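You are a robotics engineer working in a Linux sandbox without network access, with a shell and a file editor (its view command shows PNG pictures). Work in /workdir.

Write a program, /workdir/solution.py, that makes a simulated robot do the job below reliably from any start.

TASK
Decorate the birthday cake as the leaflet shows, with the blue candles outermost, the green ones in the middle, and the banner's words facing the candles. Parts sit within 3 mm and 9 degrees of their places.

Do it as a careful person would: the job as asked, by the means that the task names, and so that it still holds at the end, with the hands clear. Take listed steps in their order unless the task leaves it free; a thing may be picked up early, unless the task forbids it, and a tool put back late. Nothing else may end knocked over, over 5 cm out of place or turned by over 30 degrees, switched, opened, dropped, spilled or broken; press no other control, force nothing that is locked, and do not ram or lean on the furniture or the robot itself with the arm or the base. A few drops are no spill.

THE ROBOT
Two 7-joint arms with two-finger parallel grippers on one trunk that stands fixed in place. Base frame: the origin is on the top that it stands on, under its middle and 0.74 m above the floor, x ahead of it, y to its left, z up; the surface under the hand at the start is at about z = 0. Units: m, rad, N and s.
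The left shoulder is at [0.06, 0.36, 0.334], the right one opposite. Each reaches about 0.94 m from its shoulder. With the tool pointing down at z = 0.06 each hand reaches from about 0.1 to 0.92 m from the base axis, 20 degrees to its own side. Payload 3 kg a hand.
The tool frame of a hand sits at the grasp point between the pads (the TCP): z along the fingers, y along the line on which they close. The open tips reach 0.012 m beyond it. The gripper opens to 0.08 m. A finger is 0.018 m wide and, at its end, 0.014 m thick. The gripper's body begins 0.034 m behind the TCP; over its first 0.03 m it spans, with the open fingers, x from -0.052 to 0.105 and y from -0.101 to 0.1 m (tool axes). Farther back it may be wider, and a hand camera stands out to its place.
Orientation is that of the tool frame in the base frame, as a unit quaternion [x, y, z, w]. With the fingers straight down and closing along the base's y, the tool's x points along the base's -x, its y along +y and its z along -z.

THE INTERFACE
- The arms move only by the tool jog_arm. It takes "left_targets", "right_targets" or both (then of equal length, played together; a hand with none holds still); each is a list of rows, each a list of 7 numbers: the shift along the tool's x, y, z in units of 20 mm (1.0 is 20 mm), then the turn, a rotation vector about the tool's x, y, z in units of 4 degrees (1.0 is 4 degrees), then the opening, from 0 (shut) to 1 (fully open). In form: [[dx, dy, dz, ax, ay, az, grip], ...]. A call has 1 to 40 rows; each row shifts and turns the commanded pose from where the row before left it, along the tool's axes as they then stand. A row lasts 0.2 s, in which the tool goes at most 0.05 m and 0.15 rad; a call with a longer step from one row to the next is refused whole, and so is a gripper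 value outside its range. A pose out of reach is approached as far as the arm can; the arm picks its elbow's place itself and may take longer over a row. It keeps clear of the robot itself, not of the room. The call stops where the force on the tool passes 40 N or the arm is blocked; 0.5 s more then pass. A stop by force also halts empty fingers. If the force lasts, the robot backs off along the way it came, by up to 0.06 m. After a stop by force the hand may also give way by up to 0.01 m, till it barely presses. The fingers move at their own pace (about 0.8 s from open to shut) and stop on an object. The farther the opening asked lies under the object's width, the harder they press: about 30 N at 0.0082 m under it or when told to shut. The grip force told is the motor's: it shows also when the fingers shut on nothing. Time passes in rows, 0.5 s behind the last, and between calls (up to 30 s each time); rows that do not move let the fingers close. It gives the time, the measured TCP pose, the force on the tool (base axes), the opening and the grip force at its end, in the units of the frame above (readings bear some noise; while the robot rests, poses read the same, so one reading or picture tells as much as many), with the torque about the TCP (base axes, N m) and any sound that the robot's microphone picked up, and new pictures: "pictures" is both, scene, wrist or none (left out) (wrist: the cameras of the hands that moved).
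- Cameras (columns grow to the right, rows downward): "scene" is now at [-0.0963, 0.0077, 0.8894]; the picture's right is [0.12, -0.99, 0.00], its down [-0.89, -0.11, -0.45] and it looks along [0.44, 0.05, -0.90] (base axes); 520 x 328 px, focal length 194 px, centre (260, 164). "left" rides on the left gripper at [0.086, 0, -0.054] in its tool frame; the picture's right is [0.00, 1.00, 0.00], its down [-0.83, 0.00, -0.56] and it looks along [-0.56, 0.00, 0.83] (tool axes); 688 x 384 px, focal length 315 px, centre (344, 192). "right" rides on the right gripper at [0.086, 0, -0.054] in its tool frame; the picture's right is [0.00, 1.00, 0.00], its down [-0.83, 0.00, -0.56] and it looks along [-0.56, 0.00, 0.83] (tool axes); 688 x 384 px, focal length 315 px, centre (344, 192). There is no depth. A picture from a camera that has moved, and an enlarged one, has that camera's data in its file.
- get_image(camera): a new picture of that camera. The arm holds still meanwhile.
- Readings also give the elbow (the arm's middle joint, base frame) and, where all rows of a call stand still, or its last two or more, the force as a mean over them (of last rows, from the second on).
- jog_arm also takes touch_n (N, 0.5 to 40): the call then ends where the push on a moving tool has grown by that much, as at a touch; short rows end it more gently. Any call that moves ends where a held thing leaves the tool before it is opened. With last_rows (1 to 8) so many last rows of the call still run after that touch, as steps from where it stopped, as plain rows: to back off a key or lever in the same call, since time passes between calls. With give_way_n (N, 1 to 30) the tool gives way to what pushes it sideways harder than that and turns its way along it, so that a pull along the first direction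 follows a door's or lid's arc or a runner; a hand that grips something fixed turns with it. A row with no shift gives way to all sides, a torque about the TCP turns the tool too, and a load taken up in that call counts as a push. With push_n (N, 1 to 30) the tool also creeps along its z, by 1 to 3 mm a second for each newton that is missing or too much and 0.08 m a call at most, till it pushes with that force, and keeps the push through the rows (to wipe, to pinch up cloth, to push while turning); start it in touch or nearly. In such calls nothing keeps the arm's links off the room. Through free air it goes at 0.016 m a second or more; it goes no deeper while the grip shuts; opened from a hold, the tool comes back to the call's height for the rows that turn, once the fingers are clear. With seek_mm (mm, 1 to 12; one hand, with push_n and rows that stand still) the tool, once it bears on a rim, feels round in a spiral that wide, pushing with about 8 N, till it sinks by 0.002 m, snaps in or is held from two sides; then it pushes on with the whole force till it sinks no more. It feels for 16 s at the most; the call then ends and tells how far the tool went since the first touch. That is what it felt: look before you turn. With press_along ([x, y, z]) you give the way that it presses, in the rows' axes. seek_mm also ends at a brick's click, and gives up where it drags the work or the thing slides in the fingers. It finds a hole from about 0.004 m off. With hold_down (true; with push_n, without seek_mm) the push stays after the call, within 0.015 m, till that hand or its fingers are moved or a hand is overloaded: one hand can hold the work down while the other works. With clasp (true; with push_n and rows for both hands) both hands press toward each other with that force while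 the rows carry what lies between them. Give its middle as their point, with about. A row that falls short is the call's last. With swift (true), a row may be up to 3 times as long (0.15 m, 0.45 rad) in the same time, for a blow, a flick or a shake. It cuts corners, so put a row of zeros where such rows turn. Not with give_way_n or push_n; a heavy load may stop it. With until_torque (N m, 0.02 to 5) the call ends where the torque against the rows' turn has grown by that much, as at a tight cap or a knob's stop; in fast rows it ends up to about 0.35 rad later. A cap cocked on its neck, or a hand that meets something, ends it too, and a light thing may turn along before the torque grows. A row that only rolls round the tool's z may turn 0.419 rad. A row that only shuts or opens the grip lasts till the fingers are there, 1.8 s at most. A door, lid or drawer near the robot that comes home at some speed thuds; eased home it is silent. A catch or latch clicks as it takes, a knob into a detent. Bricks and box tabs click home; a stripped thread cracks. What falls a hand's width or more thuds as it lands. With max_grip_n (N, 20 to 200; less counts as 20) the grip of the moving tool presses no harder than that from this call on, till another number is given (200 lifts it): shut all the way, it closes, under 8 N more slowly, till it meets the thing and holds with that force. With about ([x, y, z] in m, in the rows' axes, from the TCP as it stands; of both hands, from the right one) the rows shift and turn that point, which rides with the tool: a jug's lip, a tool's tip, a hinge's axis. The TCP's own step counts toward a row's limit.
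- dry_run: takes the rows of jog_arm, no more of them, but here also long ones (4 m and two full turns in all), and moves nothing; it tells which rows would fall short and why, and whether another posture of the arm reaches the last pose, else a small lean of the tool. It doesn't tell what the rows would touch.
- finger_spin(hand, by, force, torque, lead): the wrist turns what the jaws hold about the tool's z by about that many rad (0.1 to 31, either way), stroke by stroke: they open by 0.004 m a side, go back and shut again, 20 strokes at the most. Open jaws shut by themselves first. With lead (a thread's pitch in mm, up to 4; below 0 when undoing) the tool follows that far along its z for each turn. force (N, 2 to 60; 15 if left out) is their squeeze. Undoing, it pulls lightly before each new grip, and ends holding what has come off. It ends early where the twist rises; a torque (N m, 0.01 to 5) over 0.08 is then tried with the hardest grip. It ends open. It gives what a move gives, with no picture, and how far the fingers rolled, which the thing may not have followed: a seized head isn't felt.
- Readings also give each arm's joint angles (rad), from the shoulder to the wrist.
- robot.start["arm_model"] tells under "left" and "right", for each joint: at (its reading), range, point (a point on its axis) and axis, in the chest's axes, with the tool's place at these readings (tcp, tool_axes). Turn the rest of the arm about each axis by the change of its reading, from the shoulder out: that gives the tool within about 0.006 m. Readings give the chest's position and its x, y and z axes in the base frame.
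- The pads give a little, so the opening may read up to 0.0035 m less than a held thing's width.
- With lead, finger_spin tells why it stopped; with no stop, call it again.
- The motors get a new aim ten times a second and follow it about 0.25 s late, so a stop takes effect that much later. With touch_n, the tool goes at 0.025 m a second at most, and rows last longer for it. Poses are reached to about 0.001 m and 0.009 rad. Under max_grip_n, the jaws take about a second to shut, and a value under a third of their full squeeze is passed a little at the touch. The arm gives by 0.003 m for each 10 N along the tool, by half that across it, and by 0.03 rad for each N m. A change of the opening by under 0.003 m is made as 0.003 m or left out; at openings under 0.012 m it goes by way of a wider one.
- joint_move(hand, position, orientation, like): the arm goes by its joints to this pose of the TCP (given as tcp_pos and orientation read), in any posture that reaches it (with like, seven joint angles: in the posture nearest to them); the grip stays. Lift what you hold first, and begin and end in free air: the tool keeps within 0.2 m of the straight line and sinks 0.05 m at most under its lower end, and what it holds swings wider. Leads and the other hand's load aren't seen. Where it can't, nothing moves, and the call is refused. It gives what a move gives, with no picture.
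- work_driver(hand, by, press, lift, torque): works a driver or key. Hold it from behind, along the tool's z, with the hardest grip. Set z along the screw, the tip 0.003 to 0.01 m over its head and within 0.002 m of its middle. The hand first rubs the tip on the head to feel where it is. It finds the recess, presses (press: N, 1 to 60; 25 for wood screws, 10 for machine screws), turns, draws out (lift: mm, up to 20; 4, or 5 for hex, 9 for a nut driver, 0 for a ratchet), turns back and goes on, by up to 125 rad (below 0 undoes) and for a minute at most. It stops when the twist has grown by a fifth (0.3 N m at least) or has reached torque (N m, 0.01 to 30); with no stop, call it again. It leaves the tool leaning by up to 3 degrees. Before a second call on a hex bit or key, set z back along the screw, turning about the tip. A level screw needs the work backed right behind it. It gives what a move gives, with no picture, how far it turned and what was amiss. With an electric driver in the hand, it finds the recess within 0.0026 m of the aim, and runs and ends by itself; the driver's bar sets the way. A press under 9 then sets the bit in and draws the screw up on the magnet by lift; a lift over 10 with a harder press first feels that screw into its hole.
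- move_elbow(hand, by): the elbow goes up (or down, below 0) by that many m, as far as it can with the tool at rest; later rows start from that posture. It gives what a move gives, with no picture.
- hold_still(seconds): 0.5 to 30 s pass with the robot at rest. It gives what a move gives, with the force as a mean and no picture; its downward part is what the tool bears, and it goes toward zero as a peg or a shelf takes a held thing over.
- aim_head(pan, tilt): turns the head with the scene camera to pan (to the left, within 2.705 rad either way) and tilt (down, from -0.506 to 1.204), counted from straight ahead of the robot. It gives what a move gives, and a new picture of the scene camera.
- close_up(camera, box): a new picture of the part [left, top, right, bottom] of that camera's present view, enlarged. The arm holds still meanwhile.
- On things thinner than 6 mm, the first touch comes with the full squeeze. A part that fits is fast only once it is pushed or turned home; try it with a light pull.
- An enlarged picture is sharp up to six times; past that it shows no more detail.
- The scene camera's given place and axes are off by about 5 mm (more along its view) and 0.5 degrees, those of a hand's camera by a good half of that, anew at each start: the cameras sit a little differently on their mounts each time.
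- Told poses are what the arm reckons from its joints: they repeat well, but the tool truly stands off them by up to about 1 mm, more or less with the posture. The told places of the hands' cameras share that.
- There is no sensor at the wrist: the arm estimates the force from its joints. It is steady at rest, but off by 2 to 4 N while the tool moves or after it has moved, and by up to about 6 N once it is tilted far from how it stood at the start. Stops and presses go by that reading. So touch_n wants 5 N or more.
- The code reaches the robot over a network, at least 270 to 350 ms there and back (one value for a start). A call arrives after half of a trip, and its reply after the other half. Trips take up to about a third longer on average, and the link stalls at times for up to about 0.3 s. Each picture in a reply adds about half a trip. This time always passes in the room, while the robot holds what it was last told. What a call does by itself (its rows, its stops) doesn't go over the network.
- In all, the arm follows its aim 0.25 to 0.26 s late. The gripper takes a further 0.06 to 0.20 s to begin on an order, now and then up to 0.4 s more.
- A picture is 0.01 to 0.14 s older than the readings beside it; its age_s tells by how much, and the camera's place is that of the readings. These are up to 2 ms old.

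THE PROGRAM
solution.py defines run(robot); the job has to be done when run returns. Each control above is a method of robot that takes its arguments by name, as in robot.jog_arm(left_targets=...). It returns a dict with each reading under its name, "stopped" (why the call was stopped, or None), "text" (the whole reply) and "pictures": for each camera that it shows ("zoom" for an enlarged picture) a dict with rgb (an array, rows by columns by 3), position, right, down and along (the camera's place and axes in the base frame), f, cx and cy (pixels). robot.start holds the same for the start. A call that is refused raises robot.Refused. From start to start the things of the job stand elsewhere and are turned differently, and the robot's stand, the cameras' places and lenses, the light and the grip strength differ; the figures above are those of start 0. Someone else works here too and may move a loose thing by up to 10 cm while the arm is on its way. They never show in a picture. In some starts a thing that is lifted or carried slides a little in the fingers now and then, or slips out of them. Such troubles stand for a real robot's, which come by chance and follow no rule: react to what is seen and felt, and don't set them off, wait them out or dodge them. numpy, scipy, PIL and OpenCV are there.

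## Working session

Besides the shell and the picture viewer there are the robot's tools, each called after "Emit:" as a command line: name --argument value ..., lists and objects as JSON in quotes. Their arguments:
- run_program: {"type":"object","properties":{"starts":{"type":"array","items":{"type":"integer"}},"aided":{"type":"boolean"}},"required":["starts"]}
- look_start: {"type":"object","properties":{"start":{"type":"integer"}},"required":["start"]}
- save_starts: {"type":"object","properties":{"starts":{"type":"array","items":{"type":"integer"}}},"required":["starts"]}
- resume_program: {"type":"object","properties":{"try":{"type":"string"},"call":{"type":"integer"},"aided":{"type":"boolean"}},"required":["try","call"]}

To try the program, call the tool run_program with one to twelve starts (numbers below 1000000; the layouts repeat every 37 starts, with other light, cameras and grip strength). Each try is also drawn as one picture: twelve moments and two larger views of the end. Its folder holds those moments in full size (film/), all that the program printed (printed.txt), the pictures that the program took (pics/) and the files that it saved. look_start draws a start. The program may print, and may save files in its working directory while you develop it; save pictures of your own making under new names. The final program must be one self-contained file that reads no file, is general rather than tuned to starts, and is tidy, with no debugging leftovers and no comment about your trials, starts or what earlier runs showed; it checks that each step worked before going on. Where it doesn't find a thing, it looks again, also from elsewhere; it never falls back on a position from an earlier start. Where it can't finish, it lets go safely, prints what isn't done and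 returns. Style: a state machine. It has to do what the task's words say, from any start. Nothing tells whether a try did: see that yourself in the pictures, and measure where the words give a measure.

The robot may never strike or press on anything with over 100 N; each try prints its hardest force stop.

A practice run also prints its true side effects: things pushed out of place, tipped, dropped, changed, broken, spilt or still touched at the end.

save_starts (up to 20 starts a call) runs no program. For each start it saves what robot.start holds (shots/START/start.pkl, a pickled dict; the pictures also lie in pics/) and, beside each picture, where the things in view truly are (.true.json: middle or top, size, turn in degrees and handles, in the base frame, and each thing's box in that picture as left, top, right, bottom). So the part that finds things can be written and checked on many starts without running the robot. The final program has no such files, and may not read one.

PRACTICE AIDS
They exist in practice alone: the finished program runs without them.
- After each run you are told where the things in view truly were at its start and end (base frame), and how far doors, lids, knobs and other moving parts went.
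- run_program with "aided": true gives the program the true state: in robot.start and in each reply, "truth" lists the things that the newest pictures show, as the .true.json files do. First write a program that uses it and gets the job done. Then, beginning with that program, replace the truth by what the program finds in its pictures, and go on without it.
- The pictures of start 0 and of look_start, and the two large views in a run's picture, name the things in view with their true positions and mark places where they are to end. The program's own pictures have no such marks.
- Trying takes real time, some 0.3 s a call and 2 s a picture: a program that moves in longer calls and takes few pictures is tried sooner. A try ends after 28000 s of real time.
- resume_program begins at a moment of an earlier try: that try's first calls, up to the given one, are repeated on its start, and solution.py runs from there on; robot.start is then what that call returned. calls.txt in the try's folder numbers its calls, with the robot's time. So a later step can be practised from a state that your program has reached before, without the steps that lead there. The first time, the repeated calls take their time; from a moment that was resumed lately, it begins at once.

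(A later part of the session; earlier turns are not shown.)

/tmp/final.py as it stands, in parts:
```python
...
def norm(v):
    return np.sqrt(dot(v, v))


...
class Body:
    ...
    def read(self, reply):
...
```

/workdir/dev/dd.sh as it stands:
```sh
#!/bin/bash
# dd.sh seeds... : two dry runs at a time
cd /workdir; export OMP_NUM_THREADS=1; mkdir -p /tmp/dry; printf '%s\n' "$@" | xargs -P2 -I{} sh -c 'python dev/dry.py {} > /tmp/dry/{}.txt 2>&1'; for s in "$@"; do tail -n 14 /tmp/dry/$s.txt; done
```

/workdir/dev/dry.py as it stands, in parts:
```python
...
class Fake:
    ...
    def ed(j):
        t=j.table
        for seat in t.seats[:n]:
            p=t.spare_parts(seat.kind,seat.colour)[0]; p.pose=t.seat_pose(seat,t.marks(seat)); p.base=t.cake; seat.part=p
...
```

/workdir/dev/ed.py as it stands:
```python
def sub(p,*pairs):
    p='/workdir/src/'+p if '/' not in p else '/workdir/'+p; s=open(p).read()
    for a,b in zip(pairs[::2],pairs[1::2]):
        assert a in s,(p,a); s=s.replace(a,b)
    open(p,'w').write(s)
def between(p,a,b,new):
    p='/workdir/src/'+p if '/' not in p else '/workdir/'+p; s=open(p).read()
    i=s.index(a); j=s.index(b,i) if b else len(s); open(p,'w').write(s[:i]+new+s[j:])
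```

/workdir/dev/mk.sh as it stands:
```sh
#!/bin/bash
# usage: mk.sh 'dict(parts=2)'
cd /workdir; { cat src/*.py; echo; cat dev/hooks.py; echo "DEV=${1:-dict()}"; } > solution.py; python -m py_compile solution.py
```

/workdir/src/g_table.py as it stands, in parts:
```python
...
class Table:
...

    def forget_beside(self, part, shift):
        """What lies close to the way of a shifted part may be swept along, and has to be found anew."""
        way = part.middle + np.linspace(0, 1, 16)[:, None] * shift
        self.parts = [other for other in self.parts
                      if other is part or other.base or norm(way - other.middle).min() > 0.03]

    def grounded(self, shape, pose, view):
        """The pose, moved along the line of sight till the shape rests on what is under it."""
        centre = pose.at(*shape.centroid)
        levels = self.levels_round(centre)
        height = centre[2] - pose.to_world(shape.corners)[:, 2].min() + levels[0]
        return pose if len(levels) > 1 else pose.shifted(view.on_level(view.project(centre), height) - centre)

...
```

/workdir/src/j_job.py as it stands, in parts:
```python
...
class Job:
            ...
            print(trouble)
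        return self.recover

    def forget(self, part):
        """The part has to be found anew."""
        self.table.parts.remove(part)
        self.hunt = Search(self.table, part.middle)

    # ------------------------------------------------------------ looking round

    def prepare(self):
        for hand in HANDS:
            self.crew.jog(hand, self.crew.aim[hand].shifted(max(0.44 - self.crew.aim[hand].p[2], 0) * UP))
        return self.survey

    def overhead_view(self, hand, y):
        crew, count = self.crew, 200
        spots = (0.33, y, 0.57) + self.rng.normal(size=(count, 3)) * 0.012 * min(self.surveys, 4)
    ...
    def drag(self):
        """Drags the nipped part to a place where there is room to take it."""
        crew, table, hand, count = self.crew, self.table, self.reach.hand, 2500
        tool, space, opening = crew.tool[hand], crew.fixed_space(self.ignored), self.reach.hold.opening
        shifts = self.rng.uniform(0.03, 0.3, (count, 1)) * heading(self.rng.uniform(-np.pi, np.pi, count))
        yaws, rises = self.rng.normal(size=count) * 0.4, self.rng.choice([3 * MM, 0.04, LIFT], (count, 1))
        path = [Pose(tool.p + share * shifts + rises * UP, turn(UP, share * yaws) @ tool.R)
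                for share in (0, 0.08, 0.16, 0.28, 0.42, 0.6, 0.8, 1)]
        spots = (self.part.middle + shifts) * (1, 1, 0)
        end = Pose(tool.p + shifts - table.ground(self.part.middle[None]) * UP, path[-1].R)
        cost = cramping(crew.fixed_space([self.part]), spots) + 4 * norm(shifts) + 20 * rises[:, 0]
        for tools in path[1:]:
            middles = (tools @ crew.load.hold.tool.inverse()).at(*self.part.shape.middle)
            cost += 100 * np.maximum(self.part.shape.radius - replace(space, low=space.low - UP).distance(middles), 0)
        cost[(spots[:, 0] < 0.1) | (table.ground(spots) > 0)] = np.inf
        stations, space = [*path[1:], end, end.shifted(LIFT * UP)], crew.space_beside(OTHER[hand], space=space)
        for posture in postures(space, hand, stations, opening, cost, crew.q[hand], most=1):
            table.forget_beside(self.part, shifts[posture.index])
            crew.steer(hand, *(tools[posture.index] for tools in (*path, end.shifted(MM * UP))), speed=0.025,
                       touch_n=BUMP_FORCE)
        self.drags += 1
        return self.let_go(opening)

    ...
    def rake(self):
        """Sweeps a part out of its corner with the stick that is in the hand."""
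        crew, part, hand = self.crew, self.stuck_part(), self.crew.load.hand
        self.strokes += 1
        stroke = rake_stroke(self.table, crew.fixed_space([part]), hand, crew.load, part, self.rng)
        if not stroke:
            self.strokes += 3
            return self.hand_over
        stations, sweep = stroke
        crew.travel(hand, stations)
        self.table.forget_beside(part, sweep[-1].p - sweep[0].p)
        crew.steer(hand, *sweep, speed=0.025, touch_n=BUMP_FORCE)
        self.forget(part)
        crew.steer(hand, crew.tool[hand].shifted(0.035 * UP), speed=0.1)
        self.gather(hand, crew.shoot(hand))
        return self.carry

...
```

```bash
cd /workdir; cat > /tmp/e1.py <<'E'
exec(open('/workdir/dev/ed.py').read())
between('g_table.py','    def forget_beside','    def grounded','')
sub('j_job.py','table.forget_beside(self.part, shifts','self.forget_beside(self.part, shifts',
'self.table.forget_beside(part','self.forget_beside(part',
'''    # ------------------------------------------------------------ looking round
''','''    def forget_beside(self, part, shift):
        """What lies close to the way of a shifted part may be swept along, and has to be found anew too."""
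        way = part.middle + np.linspace(0, 1, 16)[:, None] * shift
        for other in self.table.loose_parts:
            if other not in (part, self.part) and norm(way - other.middle).min() < 0.03:
                self.table.parts.remove(other)

    # ------------------------------------------------------------ looking round
''')
E
python /tmp/e1.py; cat src/*.py > /tmp/final.py; python dev/lint.py /tmp/final.py; sed -n 1,60p dev/dry.py | cut -c1-170
```

```text
# kinematic dry run of the whole job on made-up layouts: dry.py seed [seed ...]
exec(open('/workdir/dev/st.py').read())
import traceback
TABLES=pickle.load(open('/workdir/dev/tables.pkl','rb'))
def make(seed,touch=0):
    rng=np.random.default_rng(seed); s=seed%100; var=seed//100; D=TABLES[s]
    t=Table(np.random.default_rng(0)); t.cake=Thing(CAKE_SHAPE,Pose(*D['cake'])@Pose(R=turn(UP,np.array(var*np.pi/2))))
    t.stand=Thing(STAND_SHAPE,Pose(*D['stand'])); t.boards=[Thing(RACK_SHAPE if r else BOARD_SHAPE,Pose(*p)) for r,p in D['boards']]
    t.leaflets=[Thing(LEAFLET_SHAPE,Pose(*p)) for p in D['leaflets']]; t.back_wall,t.right_wall=D['walls']
    t.clutter=[Thing(Shape(block((-c[0]/MM,-c[1]/MM,0),c/MM)),Pose(*p)) for c,p in D['clutter']]
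    cols=list(rng.permutation(list(CANDLE_SPOTS.values())))
    t.parts=[Part(k.shape,t.stand.pose@Pose(MM*np.array(at)),k,k.colour or cols.pop(),t.stand) for k,at in STOCK]
    L=list(D['loose'])
    while sum(r for r,_ in L)<3: L.append((True,(np.array([.2,.0,.04]),turn(EY,np.array(2.5)))))
    while len(L)<9: L.append((False,(np.array([.2,.08,.001]),turn(EY,np.array(68*DEG)))))
    for r,p in L:
        k=ROSE if r else HOLDER; pose=Pose(*p); c=pose.at(*k.shape.middle)
        for _ in range(30 if var else 0):
            R=turn(UP,rng.uniform(0,7))@pose.R; new=Pose(c-R@k.shape.middle+rng.normal(size=3)*(.012,.012,0),R); sp=t.space()
            if replace(sp,low=sp.low-UP).distance(new.to_world(k.shape.balls[:,:3])).min()>0 and pose.to_world(k.shape.corners)[:,2].min()<.003: pose=new; break
        t.parts.append(Part(k.shape,pose,k,k.colour))
    return s,t
class Fake:
    class Refused(Exception): pass
    start=pickle.load(open('/workdir/shots/0/start.pkl','rb'))
lean=lambda h: round(np.arctan2(h.tool.z[0],-h.tool.z[2])/DEG) if abs(h.tool.y[1])>.99 else round(angle_between(h.tool.z,-UP)/DEG)+.1
NOTES=[]; J=[None]
def note(*a): NOTES.append(' '.join(map(str,a))); VERB and _p('   ',*a)
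_p=print; VERB=os.environ.get('V'); LASTP=['']
def print(*a): LASTP[0]=str(a[0])
def f_jog(s,hand,*targets,speed=.2,opening=None,**o):
    j=J[0]
    if opening is not None:
        s.grip[hand]=opening; s.opening[hand]=round(opening if opening>0 else (s.load.hold.width if s.holds_part(hand) else j._w)-.0007,4)
    for t in targets:
        line=s.aim[hand].toward(t,np.linspace(0,1,6)); q=joints_for(hand,line,twist_of(hand,s.q[hand]))
        if not (joint_room(q)>0).all(): note('jog out of range',j._state,joint_room(q).min().round(2)); q=np.where(np.isnan(q),s.q[hand],q)
        sp=s.fixed_space([j.part,*j.ignored] if j.part else [])
        if j._state not in('hand_over','prepare'): sp=s.space_beside(OTHER[hand],space=sp)
        c=sp.gaps(hand,q,s.opening[hand])[:4].min()
        if c<-.001 and j._state!='prepare': note('jog clearance',j._state,j.part.kind.name,round(c/MM,1))
        s.q[hand]=q[-1]; s.aim[hand]=s.tool[hand]=t
Body.jog=f_jog
def f_move(s,hand,q,splits=3): s.q[hand]=q; s.aim[hand]=s.tool[hand]=tool_pose(hand,q); J[0]._moves+=1; return True
Body.joint_move=f_move
def f_pic(s,hand,box=None):
    v=View(s.camera(hand),FOCAL_LENGTH,PICTURE_SIZE/2)
    if box is not None:
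        k=688/(box[2]-box[0]); v=View(v.pose,v.f*k,(v.centre-box[:2])*k)
    return v
Body.picture=f_pic
Table.has_moved=lambda *a:False; Table.refit_board=lambda *a:None
def f_fit(shape,pose,freedom,views,rng,count=0):
    seen=[shape.outline(pose,v).lengths.sum() for v in views]; who=sys._getframe(1).f_code.co_name; j=J[0]
    if who=='register' and len(views)>3 or who=='fit_seated' and len(views)>2: note('poor view',who,j._state,j.part.kind.name,np.round(seen),j.reach.hand,round(j.reach.ho
    if who=='measure_held' and j._fresh:
        j._fresh=False; pose=freedom.apply(pose,rng.normal(size=6)*.5)
    return Fit(pose,np.array([.9*(x>3) for x in seen]),np.array(seen),np.zeros((len(views),2)),0.)
fit_pose=f_fit; colour_share=lambda part,colour,view: float(part.colour==colour)
_grip=Job.grip
```

```bash
cd /workdir; timeout 500 dev/dd.sh 4:0:3 18:0:3 2>&1 | cut -c1-220 | tail -20
```

```text
seed 4 lay 4 yaw 0 done 3 cpu 26 passes 3 moves 29 {'choose': 10}
seed 18 lay 18 yaw -90 done 3 cpu 23 passes 3 moves 26 {'choose': 9}
```

```bash
cd /workdir; cp -r src /tmp/src_b27; dev/mk.sh 'dict(troubles=18,real=7200)'
```

```text
(no output)
```

Emit:
run_program --starts '[58,63,64,62,57,60,115,55,112,119,120,124]'

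```text
start 58: the program ran to its end; ended at 2268 s after 996 calls; force stops 0; side effects: none; picture: runs/027_start58/film.png
truly, at the start (base frame, m): birthday cake middle [0.316, -0.059, 0.047], turned -177.0 degrees; sugar rose middle [0.33, 0.158, 0.029], turned 142.0 degrees; sugar rose middle [0.606, 0.332, 0.02], turned -158.0 degrees; sugar rose middle [0.479, 0.161, 0.02], turned 177.0 degrees; candle holder middle [0.582, 0.187, 0.008], turned -2.0 degrees; candle holder middle [0.499, 0.282, 0.008], turned -113.0 degrees; striped banner post middle [0.397, -0.279, 0.081], turned -106.0 degrees; striped banner post middle [0.356, -0.425, 0.081], turned -106.0 degrees; birthday banner middle [0.335, -0.342, 0.038], turned -106.0 degrees; cake leaflet middle [0.628, -0.052, 0.133], turned -89.0 degrees; candle stand middle [0.31, -0.335, 0.026], turned -106.0 degrees; rose stand middle [0.357, 0.255, 0.015], turned -90.0 degrees
truly, at the end (base frame, m): birthday cake middle [0.316, -0.059, 0.047], turned -177.0 degrees; sugar rose middle [0.316, -0.045, 0.086], turned 103.0 degrees; sugar rose middle [0.283, -0.069, 0.086], turned -113.0 degrees; sugar rose middle [0.35, -0.065, 0.086], turned 50.0 degrees; candle holder middle [0.294, 0.008, 0.084], turned 147.0 degrees; candle holder middle [0.247, -0.045, 0.084], turned 143.0 degrees; candle holder middle [0.264, -0.011, 0.084], turned 97.0 degrees; green candle middle [0.294, 0.008, 0.127], turned -113.0 degrees; yellow candle middle [0.264, -0.011, 0.127], turned -87.0 degrees; blue candle middle [0.247, -0.045, 0.127], turned -63.0 degrees; striped banner post middle [0.378, -0.103, 0.122], turned -112.0 degrees; striped banner post middle [0.259, -0.109, 0.122],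 turned -57.0 degrees; birthday banner middle [0.318, -0.106, 0.167], turned -177.0 degrees; gold star middle [0.259, -0.108, 0.205], turned 2.0 degrees
done 20 t=2268 real=5876 cpu=879 ['49:no hand gets at the rose', '373:the seat of the teal banner at (0, 48) mm is not to be made out', '469:the star is not to be made out in the fingers']

start 63: the program ran to its end; ended at 2189 s after 961 calls; force stops 0; side effects: none; picture: runs/027_start63/film.png
truly, at the start (base frame, m): birthday cake middle [0.339, -0.135, 0.047], turned -84.0 degrees; sugar rose middle [0.475, 0.061, 0.014], turned 92.0 degrees; sugar rose middle [0.43, 0.276, 0.021], turned 147.0 degrees; sugar rose middle [0.199, 0.022, 0.02], turned 50.0 degrees; candle holder middle [0.103, 0.206, 0.013], turned -70.0 degrees; candle holder middle [0.089, 0.073, 0.008], turned -147.0 degrees; candle holder middle [0.196, 0.232, 0.012], turned -61.0 degrees; candle holder middle [0.477, 0.127, 0.008], turned -135.0 degrees; candle holder middle [0.523, 0.101, 0.008], turned 160.0 degrees; candle holder middle [0.138, 0.156, 0.013], turned -89.0 degrees; yellow candle middle [0.31, -0.521, 0.043], turned -78.0 degrees; striped banner post middle [0.368, -0.369, 0.081], turned -78.0 degrees; striped banner post middle [0.399, -0.517, 0.081], turned -78.0 degrees; birthday banner middle [0.343, -0.452, 0.038], turned -78.0 degrees; gold star middle [0.38, -0.416, 0.048], turned -78.0 degrees; gold star middle [0.391, -0.471, 0.048], turned -78.0 degrees
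truly, at the end (base frame, m): birthday cake middle [0.339, -0.135, 0.047], turned -84.0 degrees; sugar rose middle [0.351, -0.168, 0.086], turned -25.0 degrees; sugar rose middle [0.343, -0.1, 0.086], turned 148.0 degrees; sugar rose middle [0.325, -0.136, 0.086], turned 72.0 degrees; candle holder middle [0.284, -0.091, 0.084], turned 68.0 degrees; candle holder middle [0.296, -0.19, 0.084], turned 5.0 degrees; candle holder middle [0.274, -0.161, 0.084], turned -176.0 degrees; candle holder middle [0.269, -0.125, 0.084], turned 129.0 degrees; candle holder middle [0.328, -0.205, 0.084], turned 27.0 degrees; candle holder middle [0.314, -0.068, 0.084], turned -43.0 degrees; blue candle middle [0.314, -0.068, 0.127], turned 102.0 degrees; yellow candle middle [0.284, -0.091, 0.127], turned 87.0 degrees; green candle middle [0.274, -0.161, 0.127], turned 22.0 degrees; green candle middle [0.27, -0.125, 0.127], turned 167.0 degrees; yellow candle middle [0.296, -0.19, 0.127], turned -98.0 degrees; blue candle middle [0.329, -0.205, 0.127], turned -128.0 degrees
done 20 t=2189 real=5585 cpu=810 ['618:no hand gets at the candle holder']

start 64: the program ran to its end; ended at 1830 s after 920 calls; force stops 0; side effects: none; picture: runs/027_start64/film.png
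truly, at the start (base frame, m): birthday cake middle [0.391, -0.113, 0.047], turned -91.0 degrees; sugar rose middle [0.496, 0.326, 0.02], turned 49.0 degrees; sugar rose middle [0.399, 0.388, 0.02], turned 50.0 degrees; sugar rose middle [0.274, 0.457, 0.02], turned 140.0 degrees; candle holder middle [0.496, 0.153, 0.013], turned -152.0 degrees; striped banner post middle [0.474, -0.344, 0.081], turned -116.0 degrees; striped banner post middle [0.408, -0.479, 0.081], turned -116.0 degrees; birthday banner middle [0.403, -0.394, 0.038], turned -116.0 degrees; gold star middle [0.455, -0.388, 0.048], turned -116.0 degrees; gold star middle [0.43, -0.438, 0.048], turned -116.0 degrees; candle stand middle [0.38, -0.383, 0.026], turned -116.0 degrees; cake leaflet middle [0.645, 0.018, 0.133], turned -92.0 degrees
truly, at the end (base frame, m): birthday cake middle [0.391, -0.113, 0.047], turned -91.0 degrees; sugar rose middle [0.377, -0.112, 0.086], turned 115.0 degrees; sugar rose middle [0.4, -0.079, 0.086], turned 69.0 degrees; sugar rose middle [0.398, -0.147, 0.086], turned 43.0 degrees; candle holder middle [0.342, -0.062, 0.084], turned 80.0 degrees; candle holder middle [0.323, -0.13, 0.084], turned 162.0 degrees; candle holder middle [0.34, -0.161, 0.084], turned -143.0 degrees; candle holder middle [0.371, -0.181, 0.084], turned 96.0 degrees; candle holder middle [0.322, -0.093, 0.084], turned -102.0 degrees; candle holder middle [0.374, -0.043, 0.084], turned 58.0 degrees; blue candle middle [0.374, -0.043, 0.127], turned 74.0 degrees; yellow candle middle [0.342, -0.062, 0.127], turned 169.0 degrees; green candle middle [0.323, -0.13, 0.127], turned -147.0 degrees; green candle middle [0.322, -0.093, 0.127], turned -126.0 degrees; yellow candle middle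 [0.341, -0.161, 0.127], turned -121.0 degrees; blue candle middle [0.371, -0.18, 0.127], turned 8.0 degrees
done 20 t=1829 real=4820 cpu=536 ['117:no hand gets at the rose', '728:the candle does not go in']

start 62: the program ran to its end; ended at 1828 s after 856 calls; force stops 0; side effects: none; picture: runs/027_start62/film.png
truly, at the start (base frame, m): birthday cake middle [0.281, 0.043, 0.047], turned -90.0 degrees; sugar rose middle [0.528, 0.455, 0.021], turned 123.0 degrees; sugar rose middle [0.367, 0.211, 0.014], turned -27.0 degrees; sugar rose middle [0.241, 0.509, 0.02], turned -133.0 degrees; candle holder middle [0.538, 0.308, 0.008], turned 92.0 degrees; candle holder middle [0.585, 0.373, 0.008], turned -7.0 degrees; striped banner post middle [0.436, -0.147, 0.081], turned -98.0 degrees; striped banner post middle [0.416, -0.296, 0.081], turned -98.0 degrees; birthday banner middle [0.384, -0.217, 0.038], turned -98.0 degrees; gold star middle [0.432, -0.195, 0.048], turned -98.0 degrees; gold star middle [0.424, -0.251, 0.048], turned -98.0 degrees; cake leaflet middle [0.637, 0.036, 0.133], turned -87.0 degrees; candle stand middle [0.359, -0.213, 0.026], turned -98.0 degrees; rose stand middle [0.357, 0.355, 0.015], turned -90.0 degrees
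truly, at the end (base frame, m): birthday cake middle [0.281, 0.043, 0.047], turned -90.0 degrees; sugar rose middle [0.289, 0.076, 0.086], turned 64.0 degrees; sugar rose middle [0.289, 0.009, 0.086], turned -90.0 degrees; sugar rose middle [0.267, 0.043, 0.086], turned 129.0 degrees; candle holder middle [0.264, 0.111, 0.084], turned 180.0 degrees; candle holder middle [0.212, 0.024, 0.084], turned 161.0 degrees; candle holder middle [0.213, 0.062, 0.084], turned -10.0 degrees; candle holder middle [0.262, -0.026, 0.084], turned 67.0 degrees; candle holder middle [0.231, -0.008, 0.084], turned 162.0 degrees; candle holder middle [0.232, 0.093, 0.084], turned -154.0 degrees; blue candle middle [0.264, 0.111, 0.127], turned 89.0 degrees; yellow candle middle [0.231, 0.093, 0.127], turned -55.0 degrees; green candle middle [0.212, 0.024, 0.127], turned -150.0 degrees; green candle middle [0.213, 0.062, 0.127], turned -25.0 degrees; yellow candle middle [0.231, -0.008, 0.127], turned -65.0 degrees; blue candle middle [0.263, -0.025, 0.127], turned -80.0 degrees
done 20 t=1828 real=4669 cpu=590 []

start 57: the program ran to its end; ended at 1944 s after 924 calls; force stops 0; side effects: none; picture: runs/027_start57/film.png
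truly, at the start (base frame, m): birthday cake middle [0.325, -0.24, 0.047], turned 7.0 degrees; sugar rose middle [0.554, 0.134, 0.021], turned 145.0 degrees; sugar rose middle [0.279, 0.206, 0.021], turned -12.0 degrees; sugar rose middle [0.187, 0.103, 0.021], turned -153.0 degrees; candle holder middle [0.575, 0.054, 0.008], turned 59.0 degrees; candle holder middle [0.234, 0.119, 0.008], turned -157.0 degrees; candle holder middle [0.532, 0.067, 0.008], turned 34.0 degrees; candle holder middle [0.21, 0.05, 0.008], turned -112.0 degrees; striped banner post middle [0.317, -0.574, 0.081], turned -66.0 degrees; cake leaflet middle [0.606, -0.207, 0.133], turned -89.0 degrees; candle stand middle [0.225, -0.533, 0.026], turned -66.0 degrees; rose stand middle [0.357, 0.055, 0.015], turned -90.0 degrees
truly, at the end (base frame, m): birthday cake middle [0.325, -0.24, 0.047], turned 7.0 degrees; sugar rose middle [0.357, -0.228, 0.086], turned -48.0 degrees; sugar rose middle [0.326, -0.254, 0.086], turned -140.0 degrees; sugar rose middle [0.29, -0.236, 0.086], turned 13.0 degrees; candle holder middle [0.38, -0.284, 0.084], turned 139.0 degrees; candle holder middle [0.259, -0.266, 0.084], turned -109.0 degrees; candle holder middle [0.351, -0.307, 0.084], turned 116.0 degrees; candle holder middle [0.395, -0.251, 0.084], turned 180.0 degrees; candle holder middle [0.281, -0.295, 0.084], turned -156.0 degrees; candle holder middle [0.314, -0.31, 0.084], turned -178.0 degrees; blue candle middle [0.259, -0.266, 0.127], turned -43.0 degrees; yellow candle middle [0.281, -0.295, 0.127], turned 7.0 degrees; green candle middle [0.351, -0.307, 0.127], turned 22.0 degrees; green candle middle [0.315, -0.31, 0.127], turned -83.0 degrees; yellow candle middle [0.38,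 -0.284, 0.127], turned -54.0 degrees; blue candle middle [0.395, -0.251, 0.127], turned -18.0 degrees
done 20 t=1944 real=5030 cpu=642 ['119:no hand gets at the rose']

start 60: the program ran to its end; ended at 1782 s after 917 calls; force stops 0; side effects: none; picture: runs/027_start60/film.png
truly, at the start (base frame, m): birthday cake middle [0.272, -0.23, 0.047], turned -176.0 degrees; sugar rose middle [0.542, 0.032, 0.02], turned 100.0 degrees; sugar rose middle [0.476, 0.192, 0.02], turned 125.0 degrees; sugar rose middle [0.554, 0.152, 0.02], turned 10.0 degrees; candle holder middle [0.42, -0.114, 0.013], turned 131.0 degrees; candle holder middle [0.528, -0.131, 0.008], turned -180.0 degrees; striped banner post middle [0.364, -0.419, 0.081], turned -86.0 degrees; striped banner post middle [0.373, -0.57, 0.081], turned -86.0 degrees; birthday banner middle [0.327, -0.498, 0.038], turned -86.0 degrees; gold star middle [0.369, -0.468, 0.048], turned -86.0 degrees; gold star middle [0.372, -0.524, 0.048], turned -86.0 degrees; cake leaflet middle [0.638, -0.195, 0.133], turned -89.0 degrees; candle stand middle [0.301, -0.5, 0.026], turned -86.0 degrees; rose stand middle [0.357, 0.055, 0.015], turned -90.0 degrees
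truly, at the end (base frame, m): birthday cake middle [0.272, -0.23, 0.047], turned -176.0 degrees; sugar rose middle [0.239, -0.241, 0.086], turned 62.0 degrees; sugar rose middle [0.271, -0.216, 0.086], turned -63.0 degrees; sugar rose middle [0.306, -0.236, 0.086], turned 119.0 degrees; candle holder middle [0.219, -0.184, 0.084], turned 99.0 degrees; candle holder middle [0.319, -0.177, 0.084], turned 119.0 degrees; candle holder middle [0.285, -0.16, 0.084], turned -70.0 degrees; candle holder middle [0.248, -0.163, 0.084], turned -16.0 degrees; candle holder middle [0.339, -0.207, 0.084], turned -81.0 degrees; candle holder middle [0.203, -0.217, 0.084], turned 88.0 degrees; blue candle middle [0.34, -0.207, 0.127], turned -16.0 degrees; yellow candle middle [0.319, -0.176, 0.127], turned 67.0 degrees; green candle middle [0.248, -0.163, 0.127], turned -27.0 degrees; green candle middle [0.285, -0.161, 0.127], turned -31.0 degrees; yellow candle middle [0.219, -0.184, 0.127], turned 13.0 degrees; blue candle middle [0.203, -0.217, 0.127], turned 69.0 degrees
done 20 t=1782 real=4672 cpu=579 ['158:the left arm finds no way']

start 115: the program ran to its end; ended at 1927 s after 945 calls; force stops 0; side effects: none; picture: runs/027_start115/film.png
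truly, at the start (base frame, m): birthday cake middle [0.261, -0.261, 0.047], turned 0.0 degrees; sugar rose middle [0.489, -0.146, 0.021], turned 14.0 degrees; sugar rose middle [0.406, -0.099, 0.02], turned -21.0 degrees; sugar rose middle [0.501, -0.237, 0.021], turned 34.0 degrees; candle holder middle [0.399, -0.365, 0.008], turned -136.0 degrees; candle holder middle [0.312, 0.217, 0.012], turned 170.0 degrees; striped banner post middle [0.356, -0.473, 0.081], turned -96.0 degrees; striped banner post middle [0.339, -0.623, 0.081], turned -96.0 degrees; birthday banner middle [0.306, -0.544, 0.038], turned -96.0 degrees; gold star middle [0.353, -0.521, 0.048], turned -96.0 degrees; gold star middle [0.347, -0.577, 0.048], turned -96.0 degrees; cake leaflet middle [0.625, -0.265, 0.133], turned -88.0 degrees; candle stand middle [0.28, -0.541, 0.026], turned -96.0 degrees; rose stand middle [0.357, 0.055, 0.015], turned -90.0 degrees
truly, at the end (base frame, m): birthday cake middle [0.261, -0.261, 0.047], turned 0.0 degrees; sugar rose middle [0.227, -0.253, 0.086], turned -8.0 degrees; sugar rose middle [0.261, -0.275, 0.086], turned 111.0 degrees; sugar rose middle [0.294, -0.253, 0.086], turned 91.0 degrees; candle holder middle [0.193, -0.28, 0.084], turned -74.0 degrees; candle holder middle [0.211, -0.311, 0.084], turned -26.0 degrees; candle holder middle [0.329, -0.279, 0.084], turned -148.0 degrees; candle holder middle [0.311, -0.311, 0.084], turned -55.0 degrees; candle holder middle [0.279, -0.329, 0.084], turned -30.0 degrees; candle holder middle [0.243, -0.33, 0.084], turned -10.0 degrees; blue candle middle [0.193, -0.28, 0.127], turned -130.0 degrees; yellow candle middle [0.212, -0.311, 0.127], turned -48.0 degrees; green candle middle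 [0.279, -0.33, 0.127], turned 30.0 degrees; green candle middle [0.243, -0.33, 0.127], turned -85.0 degrees; yellow candle middle [0.311, -0.311, 0.127], turned -74.0 degrees; blue candle middle [0.329, -0.279, 0.127], turned 10.0 degrees
done 20 t=1927 real=5041 cpu=674 ['430:the candle holder does not come to rest over its seat', '459:the right arm finds no way']

start 55: the program ran to its end; ended at 1836 s after 872 calls; force stops 0; side effects: none; picture: runs/027_start55/film.png
truly, at the start (base frame, m): birthday cake middle [0.364, -0.314, 0.047], turned -90.0 degrees; sugar rose middle [0.552, -0.084, 0.02], turned 56.0 degrees; sugar rose middle [0.549, 0.015, 0.021], turned -71.0 degrees; sugar rose middle [0.171, -0.071, 0.021], turned -12.0 degrees; candle holder middle [0.178, -0.369, 0.013], turned -80.0 degrees; blue candle middle [0.232, -0.607, 0.043], turned -126.0 degrees; yellow candle middle [0.23, -0.532, 0.043], turned -126.0 degrees; green candle middle [0.16, -0.63, 0.043], turned -126.0 degrees; green candle middle [0.267, -0.559, 0.043], turned -126.0 degrees; yellow candle middle [0.197, -0.656, 0.043], turned -126.0 degrees; blue candle middle [0.195, -0.581, 0.043], turned -126.0 degrees; striped banner post middle [0.348, -0.596, 0.081], turned -126.0 degrees; striped banner post middle [0.26, -0.719, 0.081], turned -126.0 degrees; birthday banner middle [0.269, -0.634, 0.038], turned -126.0 degrees; gold star middle [0.321, -0.637, 0.048], turned -126.0 degrees; gold star middle [0.288, -0.683, 0.048], turned -126.0 degrees
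truly, at the end (base frame, m): birthday cake middle [0.364, -0.314, 0.047], turned -90.0 degrees; sugar rose middle [0.373, -0.349, 0.086], turned -42.0 degrees; sugar rose middle [0.372, -0.281, 0.086], turned 131.0 degrees; sugar rose middle [0.351, -0.314, 0.086], turned -54.0 degrees; candle holder middle [0.296, -0.295, 0.084], turned 148.0 degrees; candle holder middle [0.314, -0.364, 0.084], turned 36.0 degrees; candle holder middle [0.346, -0.383, 0.084], turned -32.0 degrees; candle holder middle [0.296, -0.332, 0.084], turned 11.0 degrees; candle holder middle [0.314, -0.264, 0.084], turned 45.0 degrees; candle holder middle [0.346, -0.245, 0.084], turned -98.0 degrees; blue candle middle [0.346, -0.245, 0.127], turned 15.0 degrees; yellow candle middle [0.314, -0.264, 0.127], turned -65.0 degrees; green candle middle [0.296, -0.332, 0.127], turned -15.0 degrees; green candle middle [0.296, -0.296, 0.127], turned -35.0 degrees; yellow candle middle [0.314, -0.365, 0.127], turned -95.0 degrees; blue candle middle [0.346, -0.383, 0.127], turned -95.0 degrees
done 20 t=1836 real=4896 cpu=604 []

start 112: the program ran to its end; ended at 2129 s after 950 calls; force stops 0; side effects: none; picture: runs/027_start112/film.png
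truly, at the start (base frame, m): birthday cake middle [0.323, -0.055, 0.047], turned 92.0 degrees; sugar rose middle [0.541, 0.245, 0.02], turned 155.0 degrees; sugar rose middle [0.221, 0.282, 0.02], turned -101.0 degrees; sugar rose middle [0.169, 0.238, 0.02], turned 17.0 degrees; striped banner post middle [0.406, -0.377, 0.081], turned -87.0 degrees; birthday banner middle [0.36, -0.305, 0.038], turned -87.0 degrees; cake leaflet middle [0.578, -0.045, 0.133], turned -88.0 degrees; candle stand middle [0.334, -0.306, 0.026], turned -87.0 degrees; rose stand middle [0.342, 0.203, 0.015], turned -96.0 degrees
truly, at the end (base frame, m): birthday cake middle [0.323, -0.055, 0.047], turned 92.0 degrees; sugar rose middle [0.313, -0.022, 0.086], turned -172.0 degrees; sugar rose middle [0.336, -0.054, 0.086], turned 35.0 degrees; sugar rose middle [0.316, -0.089, 0.086], turned 155.0 degrees; candle holder middle [0.39, -0.035, 0.084], turned -6.0 degrees; candle holder middle [0.343, -0.124, 0.084], turned 52.0 degrees; candle holder middle [0.371, -0.003, 0.084], turned 81.0 degrees; candle holder middle [0.392, -0.071, 0.084], turned -85.0 degrees; candle holder middle [0.375, -0.104, 0.084], turned 170.0 degrees; candle holder middle [0.338, 0.014, 0.084], turned -66.0 degrees; blue candle middle [0.343, -0.124, 0.127], turned -108.0 degrees; yellow candle middle [0.375, -0.104, 0.127], turned -43.0 degrees; green candle middle [0.391, -0.035, 0.127], turned -173.0 degrees; green candle middle [0.392, -0.072, 0.127], turned -13.0 degrees; yellow candle middle [0.371, -0.003, 0.127], turned -138.0 degrees; blue candle middle [0.338, 0.014, 0.127], turned -88.0 degrees
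done 20 t=2128 real=5416 cpu=671 ['508:the right hand did not get hold of the candle holder']

start 119: the program ran to its end; ended at 2215 s after 996 calls; force stops 0; side effects: none; picture: runs/027_start119/film.png
truly, at the start (base frame, m): birthday cake middle [0.336, -0.157, 0.047], turned -84.0 degrees; sugar rose middle [0.481, 0.105, 0.02], turned 153.0 degrees; sugar rose middle [0.464, 0.319, 0.02], turned 85.0 degrees; sugar rose middle [0.513, 0.196, 0.021], turned -65.0 degrees; candle holder middle [0.143, 0.208, 0.012], turned 147.0 degrees; candle holder middle [0.099, 0.089, 0.008], turned -29.0 degrees; blue candle middle [0.327, -0.418, 0.043], turned -96.0 degrees; green candle middle [0.334, -0.358, 0.043], turned -96.0 degrees; yellow candle middle [0.321, -0.477, 0.043], turned -96.0 degrees; striped banner post middle [0.423, -0.351, 0.081], turned -96.0 degrees; striped banner post middle [0.406, -0.501, 0.081], turned -96.0 degrees; birthday banner middle [0.373, -0.423, 0.038], turned -96.0 degrees; gold star middle [0.42, -0.4, 0.048], turned -96.0 degrees; gold star middle [0.414, -0.455, 0.048], turned -96.0 degrees; cake leaflet middle [0.619, -0.151, 0.133], turned -84.0 degrees; candle stand middle [0.347, -0.42, 0.026], turned -96.0 degrees
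truly, at the end (base frame, m): birthday cake middle [0.336, -0.157, 0.047], turned -84.0 degrees; sugar rose middle [0.348, -0.189, 0.086], turned -2.0 degrees; sugar rose middle [0.34, -0.122, 0.086], turned 178.0 degrees; sugar rose middle [0.322, -0.159, 0.086], turned 11.0 degrees; candle holder middle [0.28, -0.112, 0.084], turned 63.0 degrees; candle holder middle [0.31, -0.09, 0.084], turned -41.0 degrees; candle holder middle [0.291, -0.212, 0.084], turned 28.0 degrees; candle holder middle [0.266, -0.146, 0.084], turned 161.0 degrees; candle holder middle [0.325, -0.227, 0.084], turned 39.0 degrees; candle holder middle [0.27, -0.183, 0.084], turned -23.0 degrees; blue candle middle [0.309, -0.09, 0.127], turned 66.0 degrees; yellow candle middle [0.279, -0.112, 0.127], turned 51.0 degrees; green candle middle [0.27, -0.182, 0.127], turned -4.0 degrees; green candle middle [0.266, -0.146, 0.127], turned -29.0 degrees; yellow candle middle [0.292, -0.212, 0.127], turned -114.0 degrees; blue candle middle [0.325, -0.227, 0.127], turned 41.0 degrees
done 20 t=2215 real=5654 cpu=815 ['293:the seat of the teal banner at (0, 48) mm is not to be made out', '493:the right hand did not get hold of the candle holder', '519:the right hand did not get hold of the candle holder', '563:the right hand did not get hold of the candle holder', '705:the right hand did not get hold of the candle holder', '715:the right hand did not get hold of the candle holder', '725:the right hand did not get hold of the candle holder']

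start 120: the program ran to its end; ended at 1750 s after 860 calls; force stops 0; side effects: none; picture: runs/027_start120/film.png
truly, at the start (base frame, m): birthday cake middle [0.353, 0.06, 0.047], turned -92.0 degrees; sugar rose middle [0.682, 0.38, 0.021], turned -48.0 degrees; sugar rose middle [0.567, 0.335, 0.021], turned 81.0 degrees; sugar rose middle [0.249, 0.419, 0.02], turned 161.0 degrees; candle holder middle [0.16, 0.177, 0.013], turned 87.0 degrees; candle holder middle [0.116, 0.121, 0.013], turned -89.0 degrees; striped banner post middle [0.41, -0.121, 0.081], turned -94.0 degrees; striped banner post middle [0.4, -0.272, 0.081], turned -94.0 degrees; birthday banner middle [0.364, -0.194, 0.038], turned -94.0 degrees; gold star middle [0.409, -0.169, 0.048], turned -94.0 degrees; gold star middle [0.406, -0.225, 0.048], turned -94.0 degrees; cake leaflet middle [0.636, 0.05, 0.133], turned -86.0 degrees; rose stand middle [0.357, 0.355, 0.015], turned -90.0 degrees; candle stand middle [0.338, -0.193, 0.026], turned -94.0 degrees
truly, at the end (base frame, m): birthday cake middle [0.353, 0.06, 0.047], turned -92.0 degrees; sugar rose middle [0.36, 0.027, 0.086], turned -16.0 degrees; sugar rose middle [0.362, 0.094, 0.086], turned -42.0 degrees; sugar rose middle [0.339, 0.061, 0.086], turned -7.0 degrees; candle holder middle [0.284, 0.044, 0.084], turned -62.0 degrees; candle holder middle [0.285, 0.081, 0.084], turned 87.0 degrees; candle holder middle [0.332, -0.008, 0.084], turned 3.0 degrees; candle holder middle [0.336, 0.13, 0.084], turned 77.0 degrees; candle holder middle [0.301, 0.012, 0.084], turned 127.0 degrees; candle holder middle [0.304, 0.113, 0.084], turned 23.0 degrees; blue candle middle [0.336, 0.13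, 0.127], turned 78.0 degrees; yellow candle middle [0.304, 0.112, 0.127], turned 78.0 degrees; green candle middle [0.285, 0.043, 0.127], turned 38.0 degrees; green candle middle [0.285, 0.081, 0.127], turned 23.0 degrees; yellow candle middle [0.3, 0.012, 0.127], turned 93.0 degrees; blue candle middle [0.332, -0.008, 0.127], turned 2.0 degrees
done 20 t=1750 real=4706 cpu=550 []

start 124: the program ran to its end; ended at 2123 s after 919 calls; force stops 0; side effects: none; picture: runs/027_start124/film.png
truly, at the start (base frame, m): birthday cake middle [0.365, -0.099, 0.047], turned -99.0 degrees; sugar rose middle [0.534, 0.09, 0.02], turned 137.0 degrees; sugar rose middle [0.593, 0.25, 0.021], turned -30.0 degrees; sugar rose middle [0.243, 0.247, 0.02], turned -40.0 degrees; candle holder middle [0.455, 0.386, 0.013], turned -29.0 degrees; birthday banner middle [0.34, -0.4, 0.038], turned -86.0 degrees; cake leaflet middle [0.645, -0.071, 0.133], turned -91.0 degrees; candle stand middle [0.314, -0.402, 0.026], turned -86.0 degrees; rose stand middle [0.357, 0.205, 0.015], turned -90.0 degrees
truly, at the end (base frame, m): birthday cake middle [0.365, -0.099, 0.047], turned -99.0 degrees; sugar rose middle [0.368, -0.134, 0.086], turned 102.0 degrees; sugar rose middle [0.378, -0.067, 0.086], turned 171.0 degrees; sugar rose middle [0.351, -0.096, 0.086], turned 18.0 degrees; candle holder middle [0.337, -0.164, 0.084], turned 142.0 degrees; candle holder middle [0.295, -0.107, 0.084], turned -154.0 degrees; candle holder middle [0.3, -0.07, 0.084], turned -44.0 degrees; candle holder middle [0.358, -0.028, 0.084], turned -147.0 degrees; candle holder middle [0.323, -0.042, 0.084], turned 2.0 degrees; candle holder middle [0.307, -0.141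, 0.084], turned 150.0 degrees; blue candle middle [0.358, -0.028, 0.127], turned 60.0 degrees; yellow candle middle [0.323, -0.042, 0.127], turned 47.0 degrees; green candle middle [0.295, -0.107, 0.127], turned -108.0 degrees; green candle middle [0.3, -0.07, 0.127], turned 122.0 degrees; yellow candle middle [0.307, -0.141, 0.127], turned -98.0 degrees; blue candle middle [0.336, -0.164, 0.127], turned 51.0 degrees
done 20 t=2123 real=5423 cpu=868 ['514:the left arm finds no way', '530:the left hand did not get hold of the candle holder', '810:the right arm finds no way']
```

```bash
cd /workdir; cat dev/ends.py; python dev/ends.py 027
```

```text
# ends.py RUN : montage of the last review picture(s) of every start of a run
import sys,glob,cv2,numpy as np,os
run=sys.argv[1]; back=int(sys.argv[2]) if len(sys.argv)>2 else 1; ims=[]
for d in sorted(glob.glob(f'/workdir/runs/{run}_start*'),key=lambda s:int(s.split('start')[1])):
    p=sorted(glob.glob(d+'/pics/*.png')+glob.glob(d+'/pics/*.jpg'),key=lambda s:int(os.path.basename(s).split('_')[0]))
    im=cv2.imread(p[-back]); im=cv2.resize(np.clip(im*(125/max(im.mean(),60)),0,255).astype(np.uint8),(516,288))
    cv2.putText(im,d.split('_')[-1],(4,20),0,.7,(0,255,255),2); ims.append(im)
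while len(ims)%3: ims.append(ims[0]*0)
cv2.imwrite('/workdir/v/ends.png',np.vstack([np.hstack(ims[i:i+3]) for i in range(0,len(ims),3)]))
```

View /workdir/v/ends.png

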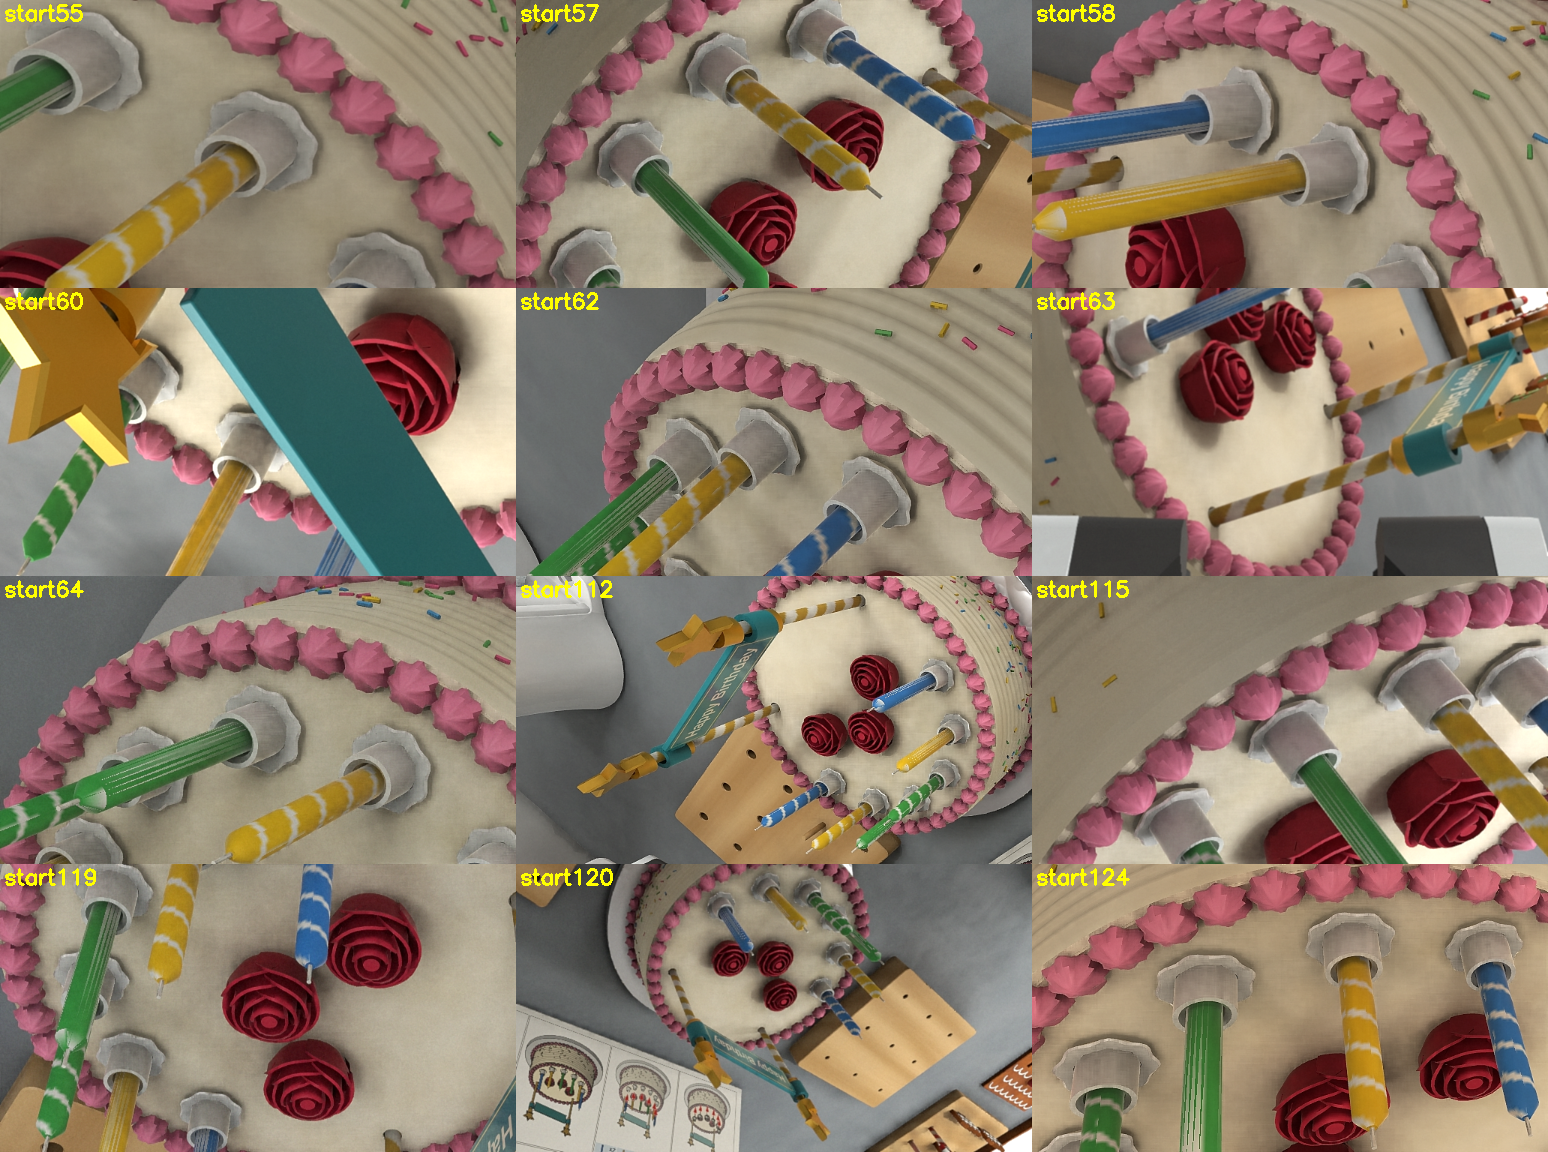

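```bash
cd /workdir; ls runs | head -12; ls v | head -60 | tr '\n' ' '; ls runs/001*/pics runs/002*/pics | head -60 | tr '\n' ' '
```

```text
002_start1
003_start1
004_start1
005_start13
005_start2
005_start8
006_start2
007_start0
007_start11
007_start13
007_start16
007_start17
a.png b.png c.png ends.png runs/002_start1/pics: 000_left.json 000_left.png 000_right.json 000_right.png 000_scene.json 000_scene.png ls: cannot access 'runs/001*/pics': No such file or directory
```

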